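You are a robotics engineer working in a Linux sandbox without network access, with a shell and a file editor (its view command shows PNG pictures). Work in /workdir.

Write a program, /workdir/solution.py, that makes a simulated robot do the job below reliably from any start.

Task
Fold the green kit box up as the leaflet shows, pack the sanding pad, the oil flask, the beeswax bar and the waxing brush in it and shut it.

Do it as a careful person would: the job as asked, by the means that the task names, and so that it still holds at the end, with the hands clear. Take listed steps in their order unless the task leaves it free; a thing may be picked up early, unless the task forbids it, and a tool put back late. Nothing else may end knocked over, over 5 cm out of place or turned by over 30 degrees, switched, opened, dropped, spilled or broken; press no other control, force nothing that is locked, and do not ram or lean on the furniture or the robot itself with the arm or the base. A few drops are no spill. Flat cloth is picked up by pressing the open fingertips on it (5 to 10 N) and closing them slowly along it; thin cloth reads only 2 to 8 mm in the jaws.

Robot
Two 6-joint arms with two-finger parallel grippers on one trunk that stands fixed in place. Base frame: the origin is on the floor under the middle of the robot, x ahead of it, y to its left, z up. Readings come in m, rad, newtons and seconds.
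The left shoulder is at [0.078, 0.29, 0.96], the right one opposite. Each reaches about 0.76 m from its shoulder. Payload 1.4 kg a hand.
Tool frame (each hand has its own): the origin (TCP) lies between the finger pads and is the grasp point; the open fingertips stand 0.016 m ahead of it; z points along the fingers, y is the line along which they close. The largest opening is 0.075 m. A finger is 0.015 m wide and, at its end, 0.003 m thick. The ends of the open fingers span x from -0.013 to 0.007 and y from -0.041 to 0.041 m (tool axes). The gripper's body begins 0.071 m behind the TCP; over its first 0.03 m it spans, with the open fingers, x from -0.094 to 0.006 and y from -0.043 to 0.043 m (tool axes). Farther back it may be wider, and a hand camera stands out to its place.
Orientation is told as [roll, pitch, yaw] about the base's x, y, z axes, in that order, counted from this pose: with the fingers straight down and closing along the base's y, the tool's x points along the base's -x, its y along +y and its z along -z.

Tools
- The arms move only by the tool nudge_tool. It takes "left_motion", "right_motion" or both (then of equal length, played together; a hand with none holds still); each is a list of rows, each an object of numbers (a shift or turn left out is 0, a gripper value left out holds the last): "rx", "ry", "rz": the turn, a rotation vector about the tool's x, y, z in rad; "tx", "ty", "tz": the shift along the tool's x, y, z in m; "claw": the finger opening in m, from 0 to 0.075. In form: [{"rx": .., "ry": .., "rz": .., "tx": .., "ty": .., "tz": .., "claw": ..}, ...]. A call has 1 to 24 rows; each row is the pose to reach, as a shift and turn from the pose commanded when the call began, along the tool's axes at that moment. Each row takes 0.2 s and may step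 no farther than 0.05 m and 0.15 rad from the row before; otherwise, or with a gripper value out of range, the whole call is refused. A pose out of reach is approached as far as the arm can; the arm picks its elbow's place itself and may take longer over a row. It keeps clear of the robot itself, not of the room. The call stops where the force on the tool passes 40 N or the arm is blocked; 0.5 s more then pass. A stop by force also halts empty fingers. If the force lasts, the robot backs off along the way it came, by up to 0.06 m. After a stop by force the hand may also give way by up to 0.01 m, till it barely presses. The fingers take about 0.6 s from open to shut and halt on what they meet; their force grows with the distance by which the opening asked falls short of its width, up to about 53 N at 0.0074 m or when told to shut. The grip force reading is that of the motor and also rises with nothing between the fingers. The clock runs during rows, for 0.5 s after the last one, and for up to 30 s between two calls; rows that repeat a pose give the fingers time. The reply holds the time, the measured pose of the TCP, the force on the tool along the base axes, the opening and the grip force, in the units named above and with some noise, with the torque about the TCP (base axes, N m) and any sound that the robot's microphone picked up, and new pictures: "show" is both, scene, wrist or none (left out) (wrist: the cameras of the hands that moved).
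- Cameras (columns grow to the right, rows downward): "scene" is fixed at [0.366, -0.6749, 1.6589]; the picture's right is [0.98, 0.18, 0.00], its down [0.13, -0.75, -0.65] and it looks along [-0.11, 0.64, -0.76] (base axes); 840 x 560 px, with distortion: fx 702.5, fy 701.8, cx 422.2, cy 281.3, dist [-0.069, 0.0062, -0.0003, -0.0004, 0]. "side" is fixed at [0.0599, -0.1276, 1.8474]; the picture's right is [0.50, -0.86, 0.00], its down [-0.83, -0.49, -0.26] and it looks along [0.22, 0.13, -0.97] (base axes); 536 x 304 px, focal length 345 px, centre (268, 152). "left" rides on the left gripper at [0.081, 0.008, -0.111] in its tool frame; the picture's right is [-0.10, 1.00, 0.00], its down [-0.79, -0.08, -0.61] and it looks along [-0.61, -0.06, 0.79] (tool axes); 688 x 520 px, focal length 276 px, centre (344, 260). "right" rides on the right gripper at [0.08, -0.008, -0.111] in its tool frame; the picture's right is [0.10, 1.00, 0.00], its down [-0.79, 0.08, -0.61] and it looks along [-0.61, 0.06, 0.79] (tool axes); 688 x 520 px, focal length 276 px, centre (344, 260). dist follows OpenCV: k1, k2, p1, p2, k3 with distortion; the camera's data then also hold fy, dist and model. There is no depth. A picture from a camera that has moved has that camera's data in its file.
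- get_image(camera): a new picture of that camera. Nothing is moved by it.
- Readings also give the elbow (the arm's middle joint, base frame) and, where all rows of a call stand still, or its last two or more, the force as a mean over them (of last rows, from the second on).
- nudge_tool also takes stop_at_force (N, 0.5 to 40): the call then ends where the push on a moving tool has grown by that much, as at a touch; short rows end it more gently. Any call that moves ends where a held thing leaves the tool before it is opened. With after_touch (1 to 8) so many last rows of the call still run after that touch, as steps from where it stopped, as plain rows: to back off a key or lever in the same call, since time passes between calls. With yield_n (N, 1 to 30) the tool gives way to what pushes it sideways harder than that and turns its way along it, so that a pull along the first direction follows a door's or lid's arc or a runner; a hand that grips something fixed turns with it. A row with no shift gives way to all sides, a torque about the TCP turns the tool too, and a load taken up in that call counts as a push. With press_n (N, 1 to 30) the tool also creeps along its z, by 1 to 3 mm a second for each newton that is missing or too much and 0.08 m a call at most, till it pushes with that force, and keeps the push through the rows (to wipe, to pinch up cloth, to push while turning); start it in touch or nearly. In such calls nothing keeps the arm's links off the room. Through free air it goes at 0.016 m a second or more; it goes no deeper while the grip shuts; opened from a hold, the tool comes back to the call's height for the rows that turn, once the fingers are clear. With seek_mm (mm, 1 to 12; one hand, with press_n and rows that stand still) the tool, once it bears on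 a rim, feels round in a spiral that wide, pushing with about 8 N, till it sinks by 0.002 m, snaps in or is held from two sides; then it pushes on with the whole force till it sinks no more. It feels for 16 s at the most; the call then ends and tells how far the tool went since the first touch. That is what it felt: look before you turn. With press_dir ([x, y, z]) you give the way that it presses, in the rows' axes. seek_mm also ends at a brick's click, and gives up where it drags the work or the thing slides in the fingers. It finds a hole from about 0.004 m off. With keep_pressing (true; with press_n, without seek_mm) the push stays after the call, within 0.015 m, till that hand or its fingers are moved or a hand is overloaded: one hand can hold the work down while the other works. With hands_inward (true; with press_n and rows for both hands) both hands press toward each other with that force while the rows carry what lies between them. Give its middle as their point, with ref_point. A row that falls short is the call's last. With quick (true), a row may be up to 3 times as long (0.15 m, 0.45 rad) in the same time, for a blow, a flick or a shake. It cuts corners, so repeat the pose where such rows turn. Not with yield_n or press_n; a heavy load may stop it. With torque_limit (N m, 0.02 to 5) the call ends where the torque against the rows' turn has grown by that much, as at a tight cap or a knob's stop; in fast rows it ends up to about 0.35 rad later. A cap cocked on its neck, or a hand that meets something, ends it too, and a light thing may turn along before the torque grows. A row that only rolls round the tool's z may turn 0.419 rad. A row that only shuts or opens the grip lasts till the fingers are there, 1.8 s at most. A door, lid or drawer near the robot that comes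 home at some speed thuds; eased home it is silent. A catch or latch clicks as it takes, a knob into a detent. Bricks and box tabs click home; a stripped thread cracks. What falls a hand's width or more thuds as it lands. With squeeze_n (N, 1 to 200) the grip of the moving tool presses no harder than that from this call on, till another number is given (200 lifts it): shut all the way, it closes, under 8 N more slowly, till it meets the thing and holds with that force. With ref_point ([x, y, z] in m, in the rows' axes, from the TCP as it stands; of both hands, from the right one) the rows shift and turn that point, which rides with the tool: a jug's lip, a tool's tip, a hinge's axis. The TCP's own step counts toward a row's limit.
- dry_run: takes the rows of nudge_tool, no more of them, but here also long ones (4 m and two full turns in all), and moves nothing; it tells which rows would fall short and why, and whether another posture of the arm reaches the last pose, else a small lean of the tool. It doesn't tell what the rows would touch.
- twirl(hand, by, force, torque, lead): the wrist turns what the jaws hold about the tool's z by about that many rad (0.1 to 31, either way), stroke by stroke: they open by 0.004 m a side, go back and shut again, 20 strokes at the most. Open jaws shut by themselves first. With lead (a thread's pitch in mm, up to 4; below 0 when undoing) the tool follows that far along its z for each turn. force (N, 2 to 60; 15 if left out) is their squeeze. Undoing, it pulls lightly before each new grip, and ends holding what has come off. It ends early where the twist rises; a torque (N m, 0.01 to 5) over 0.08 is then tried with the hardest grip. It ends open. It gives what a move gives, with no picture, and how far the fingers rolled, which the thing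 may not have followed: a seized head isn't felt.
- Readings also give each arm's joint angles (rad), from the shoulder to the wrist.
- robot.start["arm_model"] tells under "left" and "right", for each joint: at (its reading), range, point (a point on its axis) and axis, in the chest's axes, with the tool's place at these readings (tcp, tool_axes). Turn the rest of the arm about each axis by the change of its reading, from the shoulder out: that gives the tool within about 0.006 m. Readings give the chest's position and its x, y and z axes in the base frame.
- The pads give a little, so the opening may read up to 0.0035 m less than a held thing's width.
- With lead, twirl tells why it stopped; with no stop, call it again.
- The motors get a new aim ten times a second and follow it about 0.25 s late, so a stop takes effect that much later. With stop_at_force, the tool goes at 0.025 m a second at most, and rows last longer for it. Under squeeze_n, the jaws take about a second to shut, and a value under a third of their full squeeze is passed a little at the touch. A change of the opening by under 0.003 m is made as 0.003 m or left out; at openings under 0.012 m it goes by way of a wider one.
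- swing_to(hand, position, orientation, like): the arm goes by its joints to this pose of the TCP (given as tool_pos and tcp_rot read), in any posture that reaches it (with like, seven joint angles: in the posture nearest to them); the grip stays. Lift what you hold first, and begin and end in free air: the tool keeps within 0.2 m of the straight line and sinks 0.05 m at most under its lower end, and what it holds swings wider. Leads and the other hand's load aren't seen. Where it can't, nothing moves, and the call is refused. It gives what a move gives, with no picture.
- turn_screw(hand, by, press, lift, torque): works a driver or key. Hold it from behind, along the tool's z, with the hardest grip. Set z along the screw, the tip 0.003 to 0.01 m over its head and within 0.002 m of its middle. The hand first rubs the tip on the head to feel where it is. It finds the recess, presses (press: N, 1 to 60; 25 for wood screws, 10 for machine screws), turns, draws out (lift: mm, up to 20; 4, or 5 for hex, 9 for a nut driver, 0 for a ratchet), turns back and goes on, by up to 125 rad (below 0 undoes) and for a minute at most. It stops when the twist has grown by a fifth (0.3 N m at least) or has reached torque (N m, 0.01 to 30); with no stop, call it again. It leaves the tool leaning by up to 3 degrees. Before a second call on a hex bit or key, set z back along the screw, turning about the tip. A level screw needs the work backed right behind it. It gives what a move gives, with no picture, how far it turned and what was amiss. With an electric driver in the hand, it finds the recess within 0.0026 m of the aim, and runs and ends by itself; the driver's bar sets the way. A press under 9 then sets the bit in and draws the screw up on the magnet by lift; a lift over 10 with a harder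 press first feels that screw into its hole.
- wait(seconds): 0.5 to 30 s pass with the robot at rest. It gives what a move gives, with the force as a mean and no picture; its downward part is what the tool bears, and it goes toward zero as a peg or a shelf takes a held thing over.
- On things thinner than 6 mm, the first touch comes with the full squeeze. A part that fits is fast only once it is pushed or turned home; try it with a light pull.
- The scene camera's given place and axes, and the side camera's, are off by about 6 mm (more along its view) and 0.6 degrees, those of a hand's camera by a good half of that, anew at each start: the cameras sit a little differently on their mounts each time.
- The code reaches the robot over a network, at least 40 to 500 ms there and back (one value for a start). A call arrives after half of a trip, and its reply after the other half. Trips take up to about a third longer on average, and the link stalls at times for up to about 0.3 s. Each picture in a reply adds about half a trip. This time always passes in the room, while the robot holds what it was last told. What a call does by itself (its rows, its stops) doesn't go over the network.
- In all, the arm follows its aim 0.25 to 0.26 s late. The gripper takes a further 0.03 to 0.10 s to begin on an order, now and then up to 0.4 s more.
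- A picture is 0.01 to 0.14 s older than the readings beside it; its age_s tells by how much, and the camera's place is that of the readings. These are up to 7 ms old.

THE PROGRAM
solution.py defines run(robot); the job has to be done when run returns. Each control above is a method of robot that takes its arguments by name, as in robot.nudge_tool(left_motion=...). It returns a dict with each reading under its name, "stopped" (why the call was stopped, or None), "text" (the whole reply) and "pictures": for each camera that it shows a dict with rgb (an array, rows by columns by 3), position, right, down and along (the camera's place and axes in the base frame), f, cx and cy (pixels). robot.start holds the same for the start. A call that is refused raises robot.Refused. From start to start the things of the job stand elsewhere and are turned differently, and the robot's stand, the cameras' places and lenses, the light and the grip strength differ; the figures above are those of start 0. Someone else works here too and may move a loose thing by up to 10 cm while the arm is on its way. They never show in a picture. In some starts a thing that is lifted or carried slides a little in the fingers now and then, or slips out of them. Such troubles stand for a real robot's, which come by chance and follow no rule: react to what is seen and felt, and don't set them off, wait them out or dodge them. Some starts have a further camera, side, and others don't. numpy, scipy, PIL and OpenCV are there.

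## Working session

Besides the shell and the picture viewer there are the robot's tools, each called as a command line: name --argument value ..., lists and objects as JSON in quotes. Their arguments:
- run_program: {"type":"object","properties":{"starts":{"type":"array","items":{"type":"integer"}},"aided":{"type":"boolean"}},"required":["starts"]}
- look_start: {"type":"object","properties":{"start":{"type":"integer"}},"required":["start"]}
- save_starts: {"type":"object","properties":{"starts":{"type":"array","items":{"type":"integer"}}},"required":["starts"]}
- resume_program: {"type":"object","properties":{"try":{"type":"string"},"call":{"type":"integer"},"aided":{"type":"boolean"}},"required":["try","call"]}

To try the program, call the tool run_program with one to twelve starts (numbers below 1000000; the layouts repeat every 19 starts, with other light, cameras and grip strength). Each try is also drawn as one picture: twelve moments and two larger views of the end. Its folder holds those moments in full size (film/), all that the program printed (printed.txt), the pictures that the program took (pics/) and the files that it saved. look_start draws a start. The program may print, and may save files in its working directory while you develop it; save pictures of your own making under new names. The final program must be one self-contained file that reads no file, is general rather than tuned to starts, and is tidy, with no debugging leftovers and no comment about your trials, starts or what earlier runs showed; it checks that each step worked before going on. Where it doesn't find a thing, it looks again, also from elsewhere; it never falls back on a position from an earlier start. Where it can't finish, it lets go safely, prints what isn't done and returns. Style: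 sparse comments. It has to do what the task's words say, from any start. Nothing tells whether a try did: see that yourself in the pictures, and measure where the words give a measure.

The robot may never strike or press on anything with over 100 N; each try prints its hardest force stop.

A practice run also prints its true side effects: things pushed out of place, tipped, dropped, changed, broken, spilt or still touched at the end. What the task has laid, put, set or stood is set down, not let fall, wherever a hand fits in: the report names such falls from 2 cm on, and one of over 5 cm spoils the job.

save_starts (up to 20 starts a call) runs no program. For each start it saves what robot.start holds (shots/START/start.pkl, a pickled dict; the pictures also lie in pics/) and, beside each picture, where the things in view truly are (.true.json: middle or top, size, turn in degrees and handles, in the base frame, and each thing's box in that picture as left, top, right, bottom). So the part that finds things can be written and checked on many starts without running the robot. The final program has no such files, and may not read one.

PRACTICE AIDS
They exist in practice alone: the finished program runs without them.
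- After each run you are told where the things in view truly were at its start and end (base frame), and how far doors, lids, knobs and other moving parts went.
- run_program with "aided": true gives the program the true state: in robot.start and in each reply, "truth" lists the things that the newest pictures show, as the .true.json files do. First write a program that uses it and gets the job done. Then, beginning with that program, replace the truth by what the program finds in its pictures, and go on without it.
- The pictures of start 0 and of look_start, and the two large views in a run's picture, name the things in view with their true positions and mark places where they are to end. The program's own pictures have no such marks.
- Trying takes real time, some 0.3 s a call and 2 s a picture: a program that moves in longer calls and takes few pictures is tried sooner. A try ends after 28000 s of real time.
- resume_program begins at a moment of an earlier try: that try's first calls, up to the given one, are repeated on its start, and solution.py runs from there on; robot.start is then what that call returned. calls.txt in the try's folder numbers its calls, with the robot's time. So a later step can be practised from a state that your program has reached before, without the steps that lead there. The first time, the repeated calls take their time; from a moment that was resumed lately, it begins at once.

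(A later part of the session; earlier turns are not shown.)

```bash
cd /workdir; wc -l src/*; cat src/rig.py
```

```text
   134 src/arm.py
    82 src/box.py
     2 src/caldata.py
   133 src/dev.py
   368 src/eye.py
   434 src/fold.py
    59 src/geo.py
   115 src/items.py
   186 src/job.py
   103 src/kin.py
     8 src/p1.py
     5 src/p2.py
     2 src/p3.py
   313 src/pack.py
    94 src/place.py
   370 src/rig.py
   173 src/shut.py
   163 src/survey.py
  2744 total


# ---------------------------------------------------------------- moving
HOPELESS = 60


class Trouble(Exception):
    pass


class Setback(Trouble):
    pass


class Step:
    """A pose of the hand, with its opening, the force that it pushes with, and the box as it then stands.

    Where the work can give way in one direction only, that is its normal, and load is the force expected along it.
    The fingers may touch the work for the exempt length from their tips; the rest should keep some more room if spare is given.
    """

    def __init__(self, T, claw=None, push=np.zeros(3), point=(0, 0, TIP_Z), box=None, normal=None, load=0.0, exempt=0.05, spare=0.0):
        self.T, self.claw, self.push, self.point, self.box = T, claw, push, point, box
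        self.normal, self.load, self.exempt, self.spare = normal, load, exempt, spare


def tip_of(T):
    return apply(T, (0, 0, TIP_Z))


def stand_gap(spheres):
    return gaps_to_block(spheres[:-5], np.eye(4), (-0.3, -0.5, 0), (0.15, 0.5, 0.89)).min() - 0.026


def pierces(box, poses, width):
    """Whether a finger goes through the card on its way along the poses."""
    tips = np.array([apply(T, [(0.002, side * width / 2, z) for side in (1, -1) for z in (TIP_Z, -0.01, -0.04)]) for T in poses])
    return first_hit(box, tips[:-1].reshape(-1, 3), tips[1:].reshape(-1, 3), -1).min() < 1


def other(hand):
    return HANDS[hand == 'left']


class Rig:
    def __init__(self, robot):
        self.robot, self.reply = robot, robot.start
        self.arms = {hand: Arm(hand, robot.start) for hand in HANDS}
        self.sight = Sight(self.arms, robot.start['pictures'])
        self.leaflet = frame(p=(2, 0, 0))
        self.edge = self.span = self.carrying = self.wanted = None
        self.items = {}
        self.clicks = 0
        self.holder = self.holding = self.held = None
        self.worker, self.tries = 'right', 0
        self.dice = np.random.default_rng(0)

    def note(self, reply):
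        self.reply = reply
        for arm in self.arms.values():
            arm.read(reply)
        self.clicks += reply['text'].count('click')

    @property
    def box(self):
        return self.sight.box

    def pictures(self, *cameras):
        out = []
        for name in cameras:
            if name in HANDS or name in self.sight.mounts:
                data = self.robot.get_image(camera=name)['pictures'][name]
                if name in HANDS:
                    self.arms[name].q = ik(name, cam_pose(data) @ inv(self.arms[name].mount))[0]
                out.append(self.sight.prepare(name, data))
                if name in HANDS and name != self.holder:
                    self.sight.drift(name)
                    self.sight.see_fingers(out[-1])
        return out

    def look(self, *cameras):
        """Brings the estimate up to date; False if the box isn't seen where it should be."""
        return max(self.sight.fit(picture) for picture in self.pictures(*cameras)) > 0.6

    def send(self, paths, rest=0, again=3, may_stop=False, **options):
        """Plays the steps of one or both hands; after a harmless stop it takes them up again. False if it may stop, and did."""
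        if not all(self.arms[hand].reaches(step.T) for hand, path in paths.items() for step in path):
            raise Setback('a pose is out of reach')
        rows, origins, first = [], [], {hand: self.arms[hand].cmd for hand in paths}
        last = first
        for i in range(max(map(len, paths.values())) + rest):
            steps = {hand: path[min(i, len(path) - 1)] for hand, path in paths.items()}
            goal = {hand: self.arms[hand].command(step) for hand, step in steps.items()}
            parts = max(len(line(last[hand], goal[hand], 0.048, 0.145)) for hand in paths)
            rows += [{hand: (between(last[hand], goal[hand], (j + 1) / parts), steps[hand].claw) for hand in paths} for j in range(parts)]
            last, origins = goal, origins + [i] * parts
        for k in range(0, len(rows), 24):
            motions = {hand + '_motion': self.arms[hand].rows([row[hand] for row in rows[k:k + 24]]) for hand in paths}
            try:
                reply = self.robot.nudge_tool(**motions, **options)
            except self.robot.Refused as why:
                for arm in self.arms.values():
                    arm.resync(self.reply)
                raise Setback(why)
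            self.note(reply)
            if reply['stopped']:
                for arm in self.arms.values():
                    arm.resync(reply)
                stop = re.search(r'row (\d+) \((\w+) hand\): (the held thing left)?', reply['stopped'])
                harmless = again and stop and (stop[3] and not self.carrying or stop[2] == self.holder and again > 2)
                if not (harmless or may_stop):
                    self.holder = None
                    raise Setback(reply['stopped'])
                if self.holder and self.holder not in paths:
                    self.hold_again()
                if not harmless:
                    return False
                done = origins[min(k + int(stop[1]), len(rows)) - 1]
                return self.send({hand: path[done:] or path[-1:] for hand, path in paths.items()}, max(rest, 1), again - 1, may_stop, **options)
            short = re.search(r'(\w+) hand out of reach.*?row (\d+).*?short by ([\d.]+) m and ([\d.]+) rad', reply['text'])
            if short:
                end, by = k + int(short[2]) - 1, float(short[3]) + 0.2 * float(short[4])
                for hand in paths:
                    A, B = rows[end - 1][hand][0] if end else first[hand], rows[end][hand][0]
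                    whole = np.linalg.norm(B[:3, 3] - A[:3, 3]) + 0.2 * np.linalg.norm(logm(A[:3, :3].T @ B[:3, :3]))
                    self.arms[hand].cmd = between(B, A, min(1.0, by / (whole + 1e-9)) * (hand == short[1]))
                if by > 0.03 or not again or short[1] == self.holder:
                    raise Setback(f'the {short[1]} hand fell short of a pose')
                self.reset(short[1])
                left = {hand: path[origins[end] + 1:] for hand, path in paths.items() if path[origins[end] + 1:]}
                return not left or self.send(left, rest, again - 1, may_stop, **options)
        for hand in paths:
            if np.linalg.norm(tip_of(self.arms[hand].pose) - tip_of(self.arms[hand].goal)) > 0.04:
                raise Setback(f'the {hand} hand did not go where it was told')
        return True

    def hold_again(self):
        """A stop takes the push off both hands. Where the holder is stopped in pressing again, it presses less."""
        step = self.holding
        for share in (1, 0.9, 0.75, 0.6):
            if self.send({self.holder: [Step(step.T, 0.0, step.push * share * part, step.point) for part in (0.4, 0.75, 1)]}, again=0, may_stop=True):
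                return

    def reset(self, hand):
        """Gives the arm's aim anew, as a pose in the room."""
        position, turned = self.reply[hand + '_tool_pos'], self.reply[hand + '_tcp_rot']
        try:
            reply = self.robot.swing_to(hand=hand, position=list(position), orientation=list(turned), like=list(self.reply[hand + '_joint angles']))
        except self.robot.Refused:
            return
        for name in HANDS if reply['stopped'] else [hand]:
            self.arms[name].resync(reply if reply['stopped'] else self.reply)
        self.note(reply)

    def withdraw(self, hand, by=0.04, claw=None, rise=1):
        """Draws the hand up and back."""
        T = self.arms[hand].goal
        way = unit(rise * EZ - T[:3, 2])
        self.send({hand: [Step(self.raised(hand, shifted(T, d * way), 0), claw) for d in np.arange(1, 4) * by / 3]})

    def rise(self, hand):
        """Lets go and lifts the hand straight up."""
        arm, self.carrying = self.arms[hand], None
        with suppress(Setback):
            self.send({hand: [Step(arm.goal, max(0.03, arm.width + 0.012))]}, rest=2, squeeze_n=200)
            self.ease(hand, [Step(self.raised(hand, arm.goal, height)) for height in (0.02, 0.04, 0.06, 0.08)], rows=2)
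        self.reset(hand)

    def clear(self):
        """Takes both hands away from the work, whatever they were at."""
        order = sorted(HANDS, key=lambda hand: hand == self.holder)
        self.holder, self.carrying, self.wanted, self.sight.tipped = None, None, None, False
        for hand in order:
            arm = self.arms[hand]
            arm.bias, arm.fade, arm.aim = np.zeros(6), np.zeros(6), arm.q
            with suppress(Setback):
                self.send({hand: [Step(arm.goal, arm.width + 0.012 if arm.width > 0.0008 else None)]}, rest=2, squeeze_n=200)
                self.withdraw(hand, 0.06)
        for hand in order:
            for _ in range(3):
                with suppress(Setback):
                    self.reset(hand)
                    self.travel(hand, home_pose(hand))
                    break

    def move(self, hand, T, claw=None, step=0.03, **options):
        self.send({hand: [Step(P, claw) for P in line(self.arms[hand].goal, T, step)]}, **options)

    def follow(self, hand, steps, limit=14.0, gain=0.7, patience=0, along=(), till=lambda: False):
        """Goes step by step against a load, making up for what the soft joints fall short. With patience, a step that lags is repeated harder.

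        The other hand's steps may go along. It ends early once till holds.
        """
        arm = self.arms[hand]
        free, extra = arm.bias, 0.0
        for i, step in enumerate(steps):
            aim = apply(step.T, step.point)
            way = unit(aim - apply(arm.goal, step.point) + 1e-9) if step.normal is None else step.normal
            for left in range(patience, -1, -1):
                if step.normal is not None:
                    force = np.clip(0.7 * step.load + extra, 0, limit)
                    arm.bias = free + arm.yielding(arm.q, force * way, step.point)
                self.send({hand: [step], **({other(hand): [along[i]]} if along else {})})
                self.trace(hand, step)
                along and self.trace(other(hand), along[i])
                behind, give = (aim - apply(arm.pose, step.point)) @ way, arm.yielding(arm.q, way, step.point)
                more = gain * behind / (give ** 2 @ STIFFNESS)
                again = left and behind > 0.004
                boost = max(0.0, 0.8 - more) if again else 0.0
                if step.normal is None:
                    arm.bias = arm.bias + boost * give
                    again = arm.make_up(gain, limit) and again
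                else:
                    extra, again = force - 0.7 * step.load + more + boost, again and force < limit
                if not again:
                    break
            if till():
                return

    def trace(self, hand, step):
        pass

    def ease(self, hand, steps, rows=5, along=(), **options):
        """Goes through the steps while giving up what follow has made up. The other hand's steps may go along."""
        arm = self.arms[hand]
        arm.fade = arm.bias / rows
        self.send({hand: steps, **dict(along)}, max(0, rows - len(steps)), **options)
        arm.bias, arm.fade = np.zeros(6), np.zeros(6)

    # ------------------------------------------------------------ choosing how to hold the hand
    def spheres(self, hand):
        """Where the arm is, and where it is told to be."""
        arm = self.arms[hand]
        return arm_spheres(hand, arm.pose, arm.width, arm.q), arm_spheres(hand, arm.cmd, arm.width, ik(hand, arm.cmd)[0])

    def step_spheres(self, hand, step, q):
        arm = self.arms[hand]
        width = arm.width if step.claw is None else step.claw
        real, force = arm_spheres(hand, step.T, width, q), step.push + (0 if step.normal is None else step.load * step.normal)
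        if not force.any():
            return real, real, 0.0
        offsets = arm.yielding(q, force, step.point)
        overload = arm.overload(q, offsets)
        aim = q + offsets / max(1.0, overload)
        beyond = np.maximum(np.maximum(Q_LOW - aim, aim - Q_HIGH), 0).max()
        return real, arm_spheres(hand, fk(hand, aim), width, aim), (max(0, overload - 0.8) / 0.25) ** 2 + (beyond / 0.05) ** 2

    def swept(self, hand, steps):
        real, told, _ = zip(*(self.step_spheres(hand, step, self.arms[hand].joints_for(step.T)[0]) for step in steps))
        return np.vstack(real), np.vstack(told)

    def reach_cost(self, hand, T):
        q, short = self.arms[hand].joints_for(T)
        over = np.maximum(np.maximum(Q_LOW - q, q - Q_HIGH) + rad(12), 0) / rad(6)
        return (over ** 4).sum() + (max(0, short + 0.04) / 0.018) ** 4, q

    def room_cost(self, hand, step, q, rival, free=False):
        """How near the arm comes to the furniture, the work, the other arm and its own strength; free: the fingertips count too."""
        S, told, strain = self.step_spheres(hand, step, q)
        box = step.box or self.box
        want = np.clip(0.2 * SETBACK - 0.006, 0.015 if free else -1, 0.025)
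        near = (SETBACK > step.exempt) | free
        gaps = {'table': (S[:, 2] - S[:, 3] - TABLE - want)[near],
                'leaflet': self.leaflet_gaps(S) - np.maximum(want, 0.004),
                'stand': 2 * min(stand_gap(S), stand_gap(told) - 0.004),
                'box': (box.gaps(S) - want * 0.7 - step.spare)[near],
                'items': self.item_gaps(S) - np.maximum(want * 0.7, 0.002) - step.spare / 2}
        if rival:
            gaps['arm'] = min(gaps_between(S, rival[0]).min() - 0.016, gaps_between(told, rival[1]).min() - 0.026)
        if free and self.carrying and self.carrying[0] == hand:
            load = np.c_[apply(step.T, self.carrying[1]), np.full(len(self.carrying[1]), 0.015)]
            gaps['load'] = np.minimum(box.gaps(load), self.item_gaps(load)) - step.spare
        self.tight = {name: np.min(gap) for name, gap in gaps.items()}
        return strain + sum((max(0, -gap) / 0.006) ** 3 for gap in self.tight.values())

    def leaflet_gaps(self, spheres):
        return gaps_to_block(spheres, self.leaflet, (0, -0.2, 0), (0.05, 0.23, 0.31))

    def item_gaps(self, spheres):
        return np.min([np.ones(len(spheres))] + [gaps_to_block(spheres, F, ITEMS[name].low, ITEMS[name].high)
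                                                 for name, F in self.items.items() if name != self.wanted], 0)

    def cost(self, hand, steps, rival, ceiling=np.inf, free=False):
        reach = [self.reach_cost(hand, step.T) for step in steps]
        worst = max(c for c, _ in reach) + sum(np.abs(a[1] - b[1]).max() > 2.5 for a, b in zip(reach, reach[1:])) * 100
        room = 0.0
        for step, (_, q) in zip(steps, reach):
            if worst + room >= ceiling:
                break
            room = max(room, self.room_cost(hand, step, q, rival, free))
        return worst + room

    def choose(self, hand, options, steps_of, rival=None, ceiling=HOPELESS, free=False):
        """Of (dislike, option) pairs, the option whose steps are best in reach and clear, and its cost."""
        best, pick = ceiling, None
        for dislike, option in sorted(options, key=lambda pair: pair[0]):
            if dislike >= best:
                break
            cost = dislike + self.cost(hand, steps_of(option), rival, best - dislike, free)
            if cost < best:
                best, pick = cost, option
        return pick, best

    # ------------------------------------------------------------ through free air
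    def joint_path(self, hand, poses):
        arm = self.arms[hand]
        qs = [arm.joints_for(T)[0] for T in poses]
        out = []
        for a, b in zip(qs, qs[1:]):
            count = int(np.abs(b - a).max() / 0.055) + 1
            out += [arm.true_pose(a + (b - a) * (i + 1) / count, np.zeros(6)) for i in range(count)]
        return out

    def raised(self, hand, T, height):
        """The pose lifted till the fingertips are that high over the table, drawn in as far as the reach needs."""
        T = shifted(T, EZ * max(0, TABLE + height - apply(T, (0, 0, TIP_Z))[2]))
        inward = unit((BASES[hand] - T[:3, 3]) * [1, 1, 0])
        for _ in range(12):
            q, short = self.arms[hand].joints_for(T)
            if short < -0.01:
                break
            T = shifted(T, 0.01 * inward)
        return self.arms[hand].true_pose(np.clip(q, Q_LOW + 0.04, Q_HIGH - 0.04), np.zeros(6))

    def route(self, hand, T, claw):
        """The clearest of some ways to the pose: out from where the hand is, over, and in."""
        arm, rival = self.arms[hand], self.spheres(other(hand))
        here, best, opening = arm.goal, (np.inf, None), arm.width if claw is None else claw
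        ways = [(height * 8 + 0.7 * by_home + 6 * (out + into), height, by_home, out, into)
                for height, by_home, out, into in product((0.08, 0.11, 0.145, 0.18, 0.23, 0.28), (0, 1, 2), (0, 0.05), (0, 0.05))]
        for dislike, height, by_home, out, into in sorted(ways):
            if dislike >= best[0] or best[0] < 3:
                break
            start, end = here @ frame(p=-out * EZ), T @ frame(p=-into * EZ)
            top, over = self.raised(hand, start, height), self.raised(hand, end, height)
            via = [self.raised(hand, home_pose(hand), height)] * (by_home == 2) + [self.raised(hand, between(top, over, 0.5) @ frame(p=-0.1 * EZ), height)] * (by_home == 1)
            legs = [self.joint_path(hand, poses) for poses in ([here] + line(here, start, 0.015) + line(start, top, 0.015), [top] + via + [over],
                                                               [over] + line(over, end, 0.015) + line(end, T, 0.015))]
            legs = [[Step(P, claw if i else None) for P in leg] for i, leg in enumerate(legs)]
            path = [here] + [step.T for leg in legs for step in leg]
            dislike += 15 * (pierces(self.box, path[:len(legs[0]) + 1], arm.width) or pierces(self.box, path[len(legs[0]):], opening))
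            cost = dislike
            for step in legs[1] + legs[0] + legs[2]:
                away = min(np.linalg.norm(tip_of(step.T) - tip_of(P)) for P in (here, T))
                step.spare = np.interp(away, (0.045, 0.1), (0, 0.016))
                room = self.room_cost(hand, step, arm.joints_for(step.T)[0], rival, away > 0.045) * (1 if away > 0.045 else 0.3)
                cost = max(cost, dislike + room + 1000 * (not arm.reaches(step.T)))
                if cost >= best[0]:
                    break
            else:
                best = cost, legs
        return best

    def park(self, hand):
        if np.linalg.norm(self.arms[hand].goal - home_pose(hand)) > 0.05:
            self.travel(hand, home_pose(hand))

    def travel(self, hand, T, claw=None):
        self.travel_cost, legs = self.route(hand, T, claw)
        steps = [Step(self.arms[hand].goal)]
        for leg, gap in zip(legs, (0.018, 0.03, 0.015)):
            for step in leg:
                if len(line(steps[-1].T, step.T, gap, 3.3 * gap)) > 1:
                    steps.append(step)
            steps.append(leg[-1])
        self.send({hand: steps[1:] + [Step(T, claw)]})


def home_pose(hand):
    return frame(DOWN, (0.32, 0.41 if hand == 'left' else -0.38, TABLE + 0.19))
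```

```bash
cd /workdir; cat src/fold.py
```

```text
# ---------------------------------------------------------------- folding
CREASE = 1.2  # N m that a metre of crease resists with


def total_of(rig, names):
    return sum(rig.box.angles[name] for name in names)


def ears_of(name):
    return [ear for ear in NAMES if PANELS[ear].parent == name and ear.endswith('ear')]


def resistance(name, angle, rest):
    """The moment of a crease that is bent on from where it rests. A side's ears come down on the flat walls and must bend too."""
    return CREASE * PANELS[name].width * (np.clip((angle - rest) / (12 + 0.9 * rest), 0, 1) + name.endswith('side') * np.interp(angle, (130, 145), (0, 1)))


def hand_axes(F, tilt, lean, roll):
    """Pointing at a panel that lies flat in F, tilted over its crease and leaning along it; at roll 0 the jaws close across it."""
    return F[:3, :3] @ turn(EY, -tilt) @ turn(EX, -lean) @ turn(EZ, roll) @ tool(-EZ, x=EY)


def finger_points(claw, side):
    sides = (1, -1) if side == 0 else (side,)
    return np.vstack([(EDGES + [0, claw / 2, 0]) * [1, s, 1] for s in sides])


def against(box, name, R, along, overlap, side=0, back=0.0, flank=True):
    """The pose in which a finger of the shut hand (side 0: both) touches a panel's outer face, its tip that far from the free edge,
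    and the place on the panel where it touches. With flank, a panel that has not come upright yet is met by the finger's flank on its edge.
    """
    F, panel = box.frames[name], PANELS[name]
    out, normal = F[:3, 0], F[:3, 2]
    edge = apply(F, (panel.length, along, -CARD / 2))
    if flank and normal[2] > 0:
        tip, away = edge - EZ * min(overlap, edge[2] - TABLE - 0.001), np.cross(F[:3, 1], EZ)
    else:
        tip, away = edge - overlap * out, -normal
    T = at_point(R, tip, (0.002, 0, TIP_Z))
    p = (apply(T, finger_points(0, side)) - edge) @ F[:3, :3]
    depth = p[:, 2] / -(away @ normal)
    reach = p[:, 0] + depth * (away @ out)
    on = (reach < 0.001) & (p[:, 1] + along > panel.low[1]) & (p[:, 1] + along < panel.high[1])
    first = np.argmax(np.where(on, depth, -1 - reach))
    return shifted(T, away * (back + depth[first])), (panel.length + reach[first], along + p[first, 1])


def pushing(box, name, T, load):
    """A step that pushes a panel on; while that lies low, also toward its crease so that its edge stays on the finger."""
    F = box.frames[name]
    return Step(T, 0.0, -F[:3, 0] * np.interp(F[2, 2], (0.3, 0.8), (0.5, 6.0)) * (load > 0), box=box, normal=F[:3, 2], load=load)


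def hold_steps(box, option, force=16.0):
    name, spot, heading, lean, roll = option
    R = turn(EZ, heading) @ turn(EY, lean) @ turn(EZ, roll) @ DOWN
    own = (0.007 if R[2, 0] < 0 else -0.003, 0, TIP_Z)
    return [Step(at_point(R, apply(box.frames[name], (*spot, 0)) + EZ * CARD / 2, own), 0.0, -force * EZ, own)]


def hold_options(hand, box, holds):
    options = []
    for rank, (name, spot) in enumerate(holds):
        way = BASES[hand] - apply(box.frames[name], (*spot, 0))
        home = deg(np.arctan2(way[1], way[0]))
        options += [(0.4 * rank + (swing / 60) ** 2 + ((lean - 38) / 16) ** 2 + (roll % 180 != 0) * 0.3, (name, spot, round(home + swing), lean, roll))
                    for swing, lean, roll in product(range(-80, 81, 20), (15, 28, 38, 46), range(0, 360, 45))]
    return options


def approach(rig, hand, pose_of, claw):
    """Travels to a pose close to the work, looks from there, and makes up for what that shows."""
    rig.travel(hand, pose_of(), claw)
    for shift, cameras in ((0.002, [hand]), (0.001, ['scene', 'side']), (0.008, ['scene', 'side', hand])):
        rig.sight.loosen(shift)
        if rig.look(*cameras):
            return rig.follow(hand, [Step(pose_of())], limit=3)
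    raise Setback('the box is not where it was')


def take_hold(rig, hand, hold):
    def step(tipped=False):
        rig.sight.tipped = tipped
        return hold_steps(rig.box, hold)[0]

    approach(rig, hand, lambda: shifted(step().T, 0.012 * EZ), 0.0)
    above, last = step().T, step(hold[0] == 'lid')
    down = [Step(T) for T in line(shifted(above, 0.006 * EZ), last.T, 0.007)]
    rig.ease(hand, down + [Step(last.T, 0.0, last.push * part, last.point) for part in (0.2, 0.5, 0.8, 1, 1)])
    rig.holder, rig.holding, rig.held = hand, last, hold[:2]


def let_go(rig, rise=1):
    hand, step, tipped = rig.holder, rig.holding, rig.sight.tipped
    rig.holder, rig.sight.tipped = None, False
    if hand:
        rig.send({hand: [Step(step.T, 0.0, step.push * part, step.point) for part in (0.6, 0.3, 0)]})
        rig.withdraw(hand, 0.03 + 0.025 * (tipped or not rise), rise=rise)


def swept_card(boxes):
    """Points on the edges of the panels that move from box to box, as spheres that may be passed more closely than an arm."""
    pts = [np.zeros((0, 3))]
    for a, b in zip(boxes, boxes[1:]):
        change = {name: b.angles[name] - angle for name, angle in a.angles.items()}
        moving = [any(abs(change[link]) > 3 for link in lineage(name)) for name in NAMES]
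        for t in np.linspace(0, 1, int(sum(map(abs, change.values())) / 8) + 2):
            frames = list(a.folded({name: a.angles[name] + t * by for name, by in change.items()}).frames.values())
            pts += [apply(frames[i], EDGE_AT[EDGE_PANEL == i][::2]) for i in np.flatnonzero(moving)]
    pts = np.vstack(pts)
    return np.c_[pts, np.full(len(pts), -0.005)]


def alone(rig, what, options, steps_of):
    """Chooses which hand does a job and how, and parks the other one."""
    plans = {hand: rig.choose(hand, options, steps_of, rig.swept(other(hand), [Step(home_pose(other(hand)))])) for hand in HANDS}
    hand = rig.worker = min(HANDS, key=lambda hand: plans[hand][1])
    if plans[hand][0] is None:
        raise Setback(f'no way to {what}')
    rig.planned(hand, what, plans[hand][0], plans[hand][1], steps_of)
    rig.park(other(hand))
    return hand, plans[hand][0]


def assign(rig, what, options, steps_of, holds=()):
    """Chooses which hand does a job and how, and has the other one hold the box down at one of these places. Each new try varies the choice."""
    options = [(dislike + rig.tries * rig.dice.random(), option) for dislike, option in options]
    if not holds:
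        return alone(rig, what, options, steps_of)
    rig.sight.tipped = holds[0][0] == 'lid'
    box, plans = rig.box, []
    if rig.holder and rig.held in holds:
        hand = other(rig.holder)
        option, cost = rig.choose(hand, options, steps_of, rig.spheres(rig.holder))
        if option is not None and gaps_between(rig.spheres(rig.holder)[0], swept_card([step.box for step in steps_of(option)])).min() > 0.012:
            plans.append((cost - 3, hand, option, None))
    for hand in HANDS:
        option, cost = rig.choose(hand, options, steps_of, None, min([HOPELESS] + [plan[0] for plan in plans]))
        if option is None:
            continue
        helper, card = other(hand), swept_card([step.box for step in steps_of(option)])
        real, told = rig.swept(hand, steps_of(option))
        hold, _ = rig.choose(helper, hold_options(helper, box, holds), lambda o: hold_steps(box, o), (np.vstack([real, card]), told), 400)
        if hold is None:
            continue
        steps = hold_steps(box, hold)
        option, cost = rig.choose(hand, options, steps_of, rig.swept(helper, steps))
        if option is not None:
            plans.append((cost + rig.cost(helper, steps, (card, told[-1:])) + 0.4 * holds.index(hold[:2]), hand, option, hold))
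    if not plans:
        raise Trouble(f'no way to {what}')
    cost, hand, option, hold = min(plans, key=lambda plan: plan[0])
    if hold:
        rig.sight.tipped = bool(rig.holder) and rig.held[0] == 'lid'
        let_go(rig)
        if gaps_between(rig.spheres(hand)[0], rig.swept(other(hand), hold_steps(box, hold))[0]).min() < 0.08:
            rig.travel(hand, home_pose(hand))
        take_hold(rig, other(hand), hold)
    rig.worker = hand
    rig.planned(hand, what, (option, hold), cost, lambda _: steps_of(option))
    return hand, option


def peel(rig, names, places, holds):
    """Lifts a low panel's edge: one fingertip rests on the card inside the crease, the other pinches the edge up."""
    length = sum(PANELS[name].length for name in names)
    rest = sum(rig.box.angles[name] for name in names)

    def grip(option, angle, inside=min(0.016, 0.069 - length), pin=None):
        along, lean, roll, _ = option
        H = rig.box.crease(names[0])
        span = np.array([inside + length * np.cos(rad(angle)) + 0.005 * (angle == 0), length * np.sin(rad(angle))])
        R = hand_axes(H, deg(np.arctan2(span[1], span[0])) - 3, lean, roll)
        width = min(OPEN, np.linalg.norm(span))
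        own = np.array([0.007 if R[2, 0] < -0.02 else -0.003, np.sign(-R[:, 1] @ H[:3, 0]) * width / 2, TIP_Z])
        pin = apply(H, (-inside, along, CARD / 2)) if pin is None else pin
        point = own * [1, np.interp(angle, (0, 6), (0.3, 1)), 1] + R[2] * span[1]
        push = -EZ * np.interp(angle, (25, 45), (14, 11.5)) - H[:3, 0] * np.interp(angle, (0, 50), (6, 4.8))
        return Step(at_point(R, pin, own), width, push, point, rig.box.folded({name: (rest + angle) / len(names) for name in names})), own

    options = [(i * 0.2 + (lean / 15) ** 2 + ((50 - top) / 12) ** 2, (along, lean, roll, top))
               for (i, along), lean, roll, top in product(enumerate(places), (0, 8, -8, 15, -15, 22, -22, 29, -29, 38, -38), (0, 180), (50, 43, 36, 29))]
    hand, option = assign(rig, 'lift the ' + names[-1], options, lambda o: [grip(o, angle)[0] for angle in (0, o[-1])], holds)
    arm, top = rig.arms[hand], option[-1]
    approach(rig, hand, lambda: shifted(grip(option, 0)[0].T, (0.012 + length * np.sin(rad(rest))) * EZ), grip(option, 0)[0].claw)
    start, own = grip(option, 0)
    rig.follow(hand, [Step(shifted(start.T, z * EZ)) for z in (0.005, 0.003)], limit=3)
    rig.send({hand: [Step(start.T, None, -down * EZ, start.point) for down in (2, 5.5, 10, 14)] + [start]}, rest=1)
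    rig.trace(hand, start)
    rig.send({hand: [Step(start.T, 0.0, start.push, start.point)]}, squeeze_n=(8, 11)[rig.tries % 2])
    rig.trace(hand, start)
    pin = apply(arm.pose, own * [1, arm.width / start.claw, 1])
    pin[2] = TABLE + CARD
    inside = max(0.0, arm.width - length + 0.002)
    for angles in np.array_split(np.linspace(0, top, top // 3)[1:], 2):
        steps = [grip(option, angle, inside, pin)[0] for angle in angles]
        through = rig.send({hand: [Step(step.T, None, step.push, step.point) for step in steps]}, may_stop=True)
        rig.trace(hand, steps[-1])
        if not through or arm.width < length - 0.012:
            break
    last = steps[-1]
    rig.send({hand: [Step(last.T, OPEN, -8 * EZ, own)] * 2}, squeeze_n=200)
    rig.ease(hand, [Step(last.T, None, -4 * EZ, own), Step(last.T), Step(shifted(last.T, 0.015 * EZ))])
    rig.sight.expect({names[-1]: kept_angle(rest + angles[-1] - 4)}, 6)


def overhang(R, F):
    """How far the shut fingers' flank that faces the crease hangs over."""
    p = finger_points(0, 0) @ R.T
    low, high = p[p[:, 2] < p[:, 2].min() + 0.005], p[p[:, 2] < p[:, 2].min() + 0.025]
    return deg(np.arctan2((low @ F[:3, 0]).min() - (high @ F[:3, 0]).min(), 0.02))


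def fold_over(rig, name, top, places, holds):
    """Pushes a raised panel over with the shut fingers, then lets it spring back to what it keeps."""
    panel = PANELS[name]
    rig.sight.tipped = holds[0][0] == 'lid'
    H, rest = rig.box.crease(name), rig.box.angles[name]
    deep = 0.3 * panel.length
    first = min(deep, panel.length * np.sin(rad(rest)) - 0.001)

    def push(option, angle, back=0.0):
        along, tilt, lean, roll = option
        now = rig.box.folded({name: angle})
        overlap = np.interp(angle, (55, 90), (first, deep))
        T, (out, _) = against(now, name, hand_axes(H, tilt, lean, roll), along, overlap, back=back)
        return pushing(now, name, T, (back <= 0) * resistance(name, angle + 1, rest) / max(out, panel.length - overlap))

    def press(angle, share=1.0):
        step = push(option, angle)
        return Step(step.T, 0.0, share * step.load * step.normal, box=step.box)

    hang = {pose: overhang(hand_axes(H, *pose), H) for pose in product((-25, -15, -5, 5, 15, 25), (0, 15, -15, 30, -30, 42, -42), range(0, 360, 45))}
    options = [(i * 0.2 + (max(0, h + 5) / 12) ** 2 + (pose[0] / 30) ** 2 + (pose[1] / 30) ** 2 + (pose[2] % 90 != 0) * 0.3, (along, *pose))
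               for i, along in enumerate(places) for pose, h in hang.items() if h < 45]
    hand, option = assign(rig, 'fold the ' + name, options, lambda o: [push(o, rest, 0.011), push(o, 80), push(o, top)], holds)
    approach(rig, hand, lambda: shifted(push(option, rest, 0.011).T, 0.008 * EZ), 0.0)
    rig.follow(hand, [Step(push(option, rest, back).T) for back in (0.01, 0.008, 0.003)], limit=3)
    angles, free = np.linspace(rest, top, int((top - rest) / 9) + 2), rig.arms[hand].bias
    rig.follow(hand, [push(option, angle) for angle in angles[angles < 85]], patience=3)
    rig.arms[hand].bias = free
    rig.follow(hand, [press(angle, 0.85) for angle in np.r_[angles[angles >= 85], top]], 8, patience=2)
    kept = kept_angle(min(top, 150) if ears_of(name) else top)
    rig.ease(hand, [press(angle, max(0, 0.6 - i / 10)) for i, angle in enumerate(np.linspace(top, kept - 10, 12))] + [push(option, kept - 10, 0.006)], rows=8)
    rig.sight.expect({name: kept, **dict.fromkeys(ears_of(name), -10)}, 6)
    rig.withdraw(hand)


def fold_ear(rig, name, holds, top=163, loose=0.0048):
    """Takes the ear loosely between the jaws and turns it in, far past square and back."""
    rest, upward, side = rig.box.angles[name], np.sign(rig.box.crease(name)[2, 1]), PANELS[name].parent

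    def held(option, angle, claw=loose, lift=0.0, pull=0.0, upright=0.0):
        out, toward, lean, aslant, more, ahead, flip = option
        now, askew = rig.box.folded({name: angle, side: rig.box.angles[side] + upright}), max(0, ahead - angle + rest)
        F = now.frames[name]
        axes, point = (F @ bend(askew))[:3, :3], apply(F, (out, 0.002 * upward, 0))
        way = lean * unit((point - BASES[toward]) * [1, 1, 0]) @ axes
        across = np.clip(way[2], -aslant, aslant)
        axes = axes @ turn(EZ, upward * (way[0] + more)) @ turn(EX, -upward * across)
        T = at_point(tool(-upward * axes[:, 1], y=flip * axes[:, 2]), point, (0.002, 0, TIP_Z + lift))
        return Step(T, claw + 0.025 * np.sin(rad(askew + abs(across))), pull * resistance(name, angle, rest) / out * F[:3, 2], box=now)

    leans = [(HANDS[0], 0, 0)] + list(product(HANDS, (14, 24, 33), (0, 10)))
    options = [((lean / 20) ** 2 + (aslant / 5) ** 2 + (more / 16) ** 2 + (ahead / 16) ** 2 + (0.047 - out) * 100, (out, toward, lean, aslant, more, ahead, flip))
               for out, (toward, lean, aslant), more, ahead, flip in product((0.047, 0.04), leans, (0, 12, -12), (0, 15, 30), (1, -1))]
    hand, option = assign(rig, 'fold the ' + name, options, lambda o: [held(o, rest, 0.026, 0.025)] + [held(o, a) for a in (rest, 45, 85, 125, top) if rest <= a <= top], holds)
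    approach(rig, hand, lambda: held(option, rest, 0.026, 0.03).T, 0.026)
    rest = rig.box.angles[name]
    rig.follow(hand, [held(option, rest, 0.026, lift) for lift in (0.012, 0)], limit=2)
    rig.send({hand: [held(option, rest)]}, rest=1, squeeze_n=200)
    for angles in np.array_split(np.linspace(rest, top, int((top - rest) / 7) + 5)[1:], 4):
        rig.send({hand: [held(option, angle, pull=0.8) for angle in angles]})
        rig.trace(hand, held(option, angles[-1]))
        rig.arms[hand].make_up(0.6, 2)
    kept = max(84, kept_angle(top - 6))
    rig.ease(hand, [held(option, angle) for angle in np.linspace(top, kept, int(top - kept) // 8 + 2)])
    lacking = np.clip(93 - rig.box.angles[side], 0, 11)
    if lacking > 6:
        rig.send({hand: [held(option, kept, 0.0, upright=lacking * part) for part in (0, 0, 0.4, 0.8, 1, 1, 0.6, 0.3)]}, squeeze_n=20)
        rig.trace(hand, held(option, kept))
    rig.send({hand: [held(option, kept, 0.024, lift, upright=0.3 * lacking) for lift in (0, 0, 0, 0.012, 0.03, 0.05)]}, squeeze_n=200)
    rig.sight.expect({name: kept}, 6)
    rig.sight.doubt([side], 3)


HEEL = np.array([-0.085, 0, -0.071])


def astride(rig, option, height, claw, down=0.0):
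    """The jaws round the end of the double wall, the hand leaning so far that its heel lies on the wall's top."""
    lean, roll = option
    H, box = rig.box.crease('front wall'), rig.box.folded(LOCKED)
    ahead = hand_axes(H, 0, 0, roll)[:, 0]
    T = at_point(tool(-EZ, x=ahead) @ turn(EY, lean), apply(H, (-0.004, 0, height)) + 0.066 * ahead)
    return Step(T, claw, -down * EZ - 2 * H[:3, 0], HEEL, box.folded(dict.fromkeys(FRONT, 0)))


def roll_front(rig, holds):
    """Bends the inner wall into a hook, pushes the front wall up by it, and rolls it over the ears."""
    box, rig.clicks = rig.box, 0
    H = box.crease('front wall')
    wall, hook = box.angles['front wall'], box.angles['wall top'] + box.angles['inner wall']
    rest = wall + hook
    first = min(0.012, apply(box.frames['inner wall'], (0.052, 0, -CARD / 2))[2] - TABLE - 0.001)
    # the front wall's angle, the wall top's and the inner wall's, and the share of their strength that wall and hook resist with
    path = np.array([(wall, box.angles['wall top'], box.angles['inner wall'], 0, 0)] + [row for row in (
        (10, 16, 24, 0.9, 0.9), (8, 27, 41, 0.7, 1), (25, 26.5, 39.5, 1, 0.95), (86, 26.5, 39.5, 1, 0.85),
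        (87, 30, 70, 0.9, 1.2), (88, 45, 95, 0.9, 1.3), (90, 90, 90, 0.9, 1)) if sum(row[:3]) > rest + 10 and row[0] > wall - 5])

    def state(total):
        row = [np.interp(total, path[:, :3].sum(1), column) for column in path.T]
        return rig.box.folded(dict(zip(FRONT, row))), np.array(row[3:])

    def push(option, total, back=0.0):
        along, tilt, lean, roll, steep, _ = option
        now, shares = state(total)
        R = hand_axes(H, np.interp(total, (40, 70, 90, 145, 185, 225, 270), (tilt, 0, 0, -steep, -steep, -8, 8)), lean, roll)
        side = np.sign(-R[:, 1] @ H[:3, 0])
        T, (out, _) = against(now, 'inner wall', R, along, np.interp(total, (40, 80, 145, 185), (first, 0.018, 0.018, 0.012)), side, back, flank=total < 90)
        claw = np.interp(total, (105, 140), (0, 0.058))
        if total > 145:
            claw = min(0.058, trailing_gap(now, T, side) + np.interp(total, (175, 200), (0.005, 0)))
        touch = apply(now.frames['inner wall'], (out, along, 0))
        levers = np.array([np.cross(-H[:3, 1], touch - apply(now.frames[name], (x, along, 0))) for name, x in (('front wall', 0), ('wall top', 0.0035))])
        force = np.linalg.lstsq(np.vstack([levers, 0.004 * np.eye(3)]), np.r_[shares * CREASE * 0.18, 0, 0, 0], rcond=None)[0]
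        force = force * np.interp(total, (200, 250), (1, 0)) - np.interp(total, (200, 235, 270), (0, 5, 3)) * EZ
        force -= now.frames['front wall'][:3, 0] * max(0, np.interp(total, (60, 90), (6.5, 0)) + force @ now.frames['front wall'][:3, 0]) * (total < 90)
        return Step(T @ frame(p=(0, -side * claw / 2, 0)), claw, force * (back <= 0), (0, side * claw / 2, TIP_Z), now)

    def trailing_gap(now, T, side):
        F = now.frames['front wall']
        p = (apply(T, finger_points(0, -side)) - F[:3, 3]) @ F[:3, :3]
        way = -side * T[:3, 1] @ F[:3, :3]
        gap = (p[:, 2] + CARD / 2) / -way[2]
        reach = p[:, 0] + gap * way[0]
        return max(0.0, gap[reach < max(0.0545, reach.min() + 0.001)].max())

    def steps_of(option):
        rolling = [push(option, rest, 0.015)] + [push(option, total) for total in (80, 144, 180, 220, 266) if total > rest]
        return rolling + [astride(rig, (option[-1], option[3]), 0.01, 0.012, 20)]

    options = [(((0.055 - along) / 0.02) ** 2 + ((tilt + 15) / 12) ** 2 + (lean / 18) ** 2 + ((28 - steep) / 8) ** 2 + (22 - heel) / 2,
                (along * np.cos(rad(roll)), tilt, lean, roll, steep, heel))
               for along, tilt, lean, roll, steep, heel in product((0.055, 0.04, 0.025), (-15, -5, 5, 15), (0, 12, -12, 24, -24), (0, 180), (28, 20), (22, 19))]
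    hand, option = assign(rig, 'fold the front wall', options, steps_of, holds)
    approach(rig, hand, lambda: shifted(push(option, rest, 0.015).T, 0.008 * EZ), push(option, rest).claw)
    rig.follow(hand, [Step(push(option, rest, back).T) for back in (0.014, 0.012, 0.006)], limit=3)
    totals = np.linspace(270, rest, int((270 - rest) / 9) + 2)[::-1]
    rig.follow(hand, [push(option, total) for total in totals], limit=6, patience=2)
    rig.send({hand: [Step(push(option, 270).T, 0.0)]}, rest=4, squeeze_n=40)
    rig.trace(hand, push(option, 270))
    rig.mark('rolled')
    if not 0.005 < rig.arms[hand].width < 0.02:
        raise Setback('the front wall has not come between the jaws')
    seat_tabs(rig, hand, (option[-1], option[3]))


def seat_tabs(rig, hand, option):
    """Presses the wall's top down with the heel of the hand while the jaws pinch the tabs into their slots."""
    arm = rig.arms[hand]

    def pressing(claw, down, rise=0.0):
        return astride(rig, option, apply(inv(rig.box.crease('front wall')), tip_of(arm.pose))[2] + rise, claw, down)

    rig.ease(hand, [Step(arm.pose, 0.022)], rows=3, squeeze_n=200)
    rig.send({hand: [Step(T) for T in line(arm.goal, astride(rig, option, 0.02, 0).T, 0.01, 0.06)]}, rest=1)
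    rig.follow(hand, [astride(rig, option, 0.018, 0.016), astride(rig, option, 0.016, 0.012)], limit=4)
    for downs in ((6, 13, 19, 24), (18, 27), (18, 30)):
        for down in downs:
            rig.send({hand: [pressing(0.012, down)]}, rest=1)
            rig.trace(hand, pressing(0.012, down))
        rig.send({hand: [pressing(0.0, down)]}, rest=2)
        rig.trace(hand, pressing(0.0, 24))
        rig.send({hand: [pressing(0.016, down)]}, rest=2)
        rig.trace(hand, pressing(0.016, 24))
        if rig.clicks > 1:
            break
    rig.ease(hand, [pressing(0.03, down) for down in (24, 16, 8, 0)] + [pressing(0.03, 0, 0.01)])
    rig.sight.expect(LOCKED, 1 if rig.clicks > 1 else 4)
    rig.withdraw(hand, 0.05)


def raise_back(rig, holds):
    """Takes the flap between the jaws, stands the back wall up by it, and lays the lid back again."""
    rest = rig.box.angles['flap']

    def held(option, angle, claw=0.006, pull=0.0):
        along, steep, first, last, end, flip = option
        now = rig.box.folded({'back wall': angle, 'lid': np.interp(angle, (0, 20), (0, 4)), 'flap': np.interp(angle, (0, 10, 30, 90), (steep, steep - 8, 25, end))})
        F = now.frames['flap']
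        R = tool(F[:3, :3] @ turn(EZ, np.interp(angle, (20, 85), (first, last))) @ -EX, y=flip * F[:3, 2])
        return Step(at_point(R, apply(F, (0.024, along, 0)), (0.002, 0, TIP_Z)), claw, pull * now.frames['lid'][:3, 0], box=now)

    def under(option, back, lift=0.0):
        R, H = held(option, 0).T[:3, :3], rig.box.crease('flap')
        edge = PANELS['flap'].length * np.cos(rad(rest))
        return Step(at_point(R, apply(H, (edge - 0.014 + back, option[0], 0.003 + lift)), (0.002, -np.sign(R[2, 1]) * 0.015, TIP_Z)), 0.03, box=rig.box)

    options = [((first / 30) ** 2 + ((last - first) / 50) ** 2 + (along / 0.06) ** 2 + ((15 - end) / 30) ** 2 + (steep - 36) / 10, (along, steep, first, last, end, flip))
               for along, steep, first, last, end, flip in product((0, 0.03, -0.03, 0.05, -0.05), (36, 48, 60), (0, 15, -15, 30, -30), range(-60, 61, 20), (15, 0, -15), (1, -1))]
    hand, option = assign(rig, 'raise the back wall', options, lambda o: [under(o, 0.022), under(o, 0)] + [held(o, angle, pull=3) for angle in (10, 45, 70, 90)], holds)
    approach(rig, hand, lambda: under(option, 0.022, 0.02).T, 0.03)
    rig.follow(hand, [under(option, *place) for place in ((0.022, 0.007), (0.02, 0), (0.01, 0), (0, 0), (0, 0))], limit=3)
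    rig.send({hand: [Step(under(option, 0, 0.008).T, 0.014), held(option, 3)]}, rest=1, squeeze_n=200)
    rig.trace(hand, held(option, 3))
    rig.sight.expect({'back wall': 40}, 10)
    for start, end, claw, pull in ((3, 20, 0.006, 0), (20, 60, 0.0, 3), (60, 90, 0.0, 3), (90, 20, 0.006, 0), (20, 0, 0.006, 0)):
        rig.send({hand: [held(option, angle, claw, pull) for angle in np.linspace(start, end, abs(end - start) // 5 + 2)[1:]]}, squeeze_n=200 if claw else 15)
        rig.trace(hand, held(option, end))
    rig.ease(hand, [held(option, angle) for angle in np.linspace(0, 20, 6)])
    rig.send({hand: [Step(held(option, 20).T @ frame(p=-back * EZ), 0.03) for back in (0, 0, 0.015, 0.03, 0.045)]})
    rig.sight.expect({'back wall': 18, 'lid': 0, 'flap': max(rest, kept_angle(option[1]))}, 4)


def lay_back(rig, holds):
    """Presses a lid that has stayed up down to the table, since from there it could tip the tray."""
    rest = rig.box.angles['back wall']

    def pressing(option, angle, down=0.0, lift=0.0):
        now = rig.box.folded({'back wall': angle})
        step = hold_steps(now, option, down)[0]
        return Step(shifted(step.T, lift * EZ), 0.0, step.push, step.point, now)

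    options = [pair for hand in HANDS for pair in hold_options(hand, rig.box, [('lid', (0.03, 0))])]
    hand, option = assign(rig, 'lay the lid back', options, lambda o: [pressing(o, rest, 0, 0.012), pressing(o, 0, 6)], holds)
    approach(rig, hand, lambda: pressing(option, rest, 0, 0.015).T, 0.0)
    rig.send({hand: [pressing(option, angle, 3) for angle in np.linspace(rest, 0, 8)] + [pressing(option, 0, 8)]}, rest=1)
    rig.trace(hand, pressing(option, 0, 8))
    rig.ease(hand, [pressing(option, angle) for angle in np.linspace(0, 20, 5)])
    rig.sight.expect({'back wall': 18, 'lid': 0}, 4)
    rig.withdraw(hand)
```

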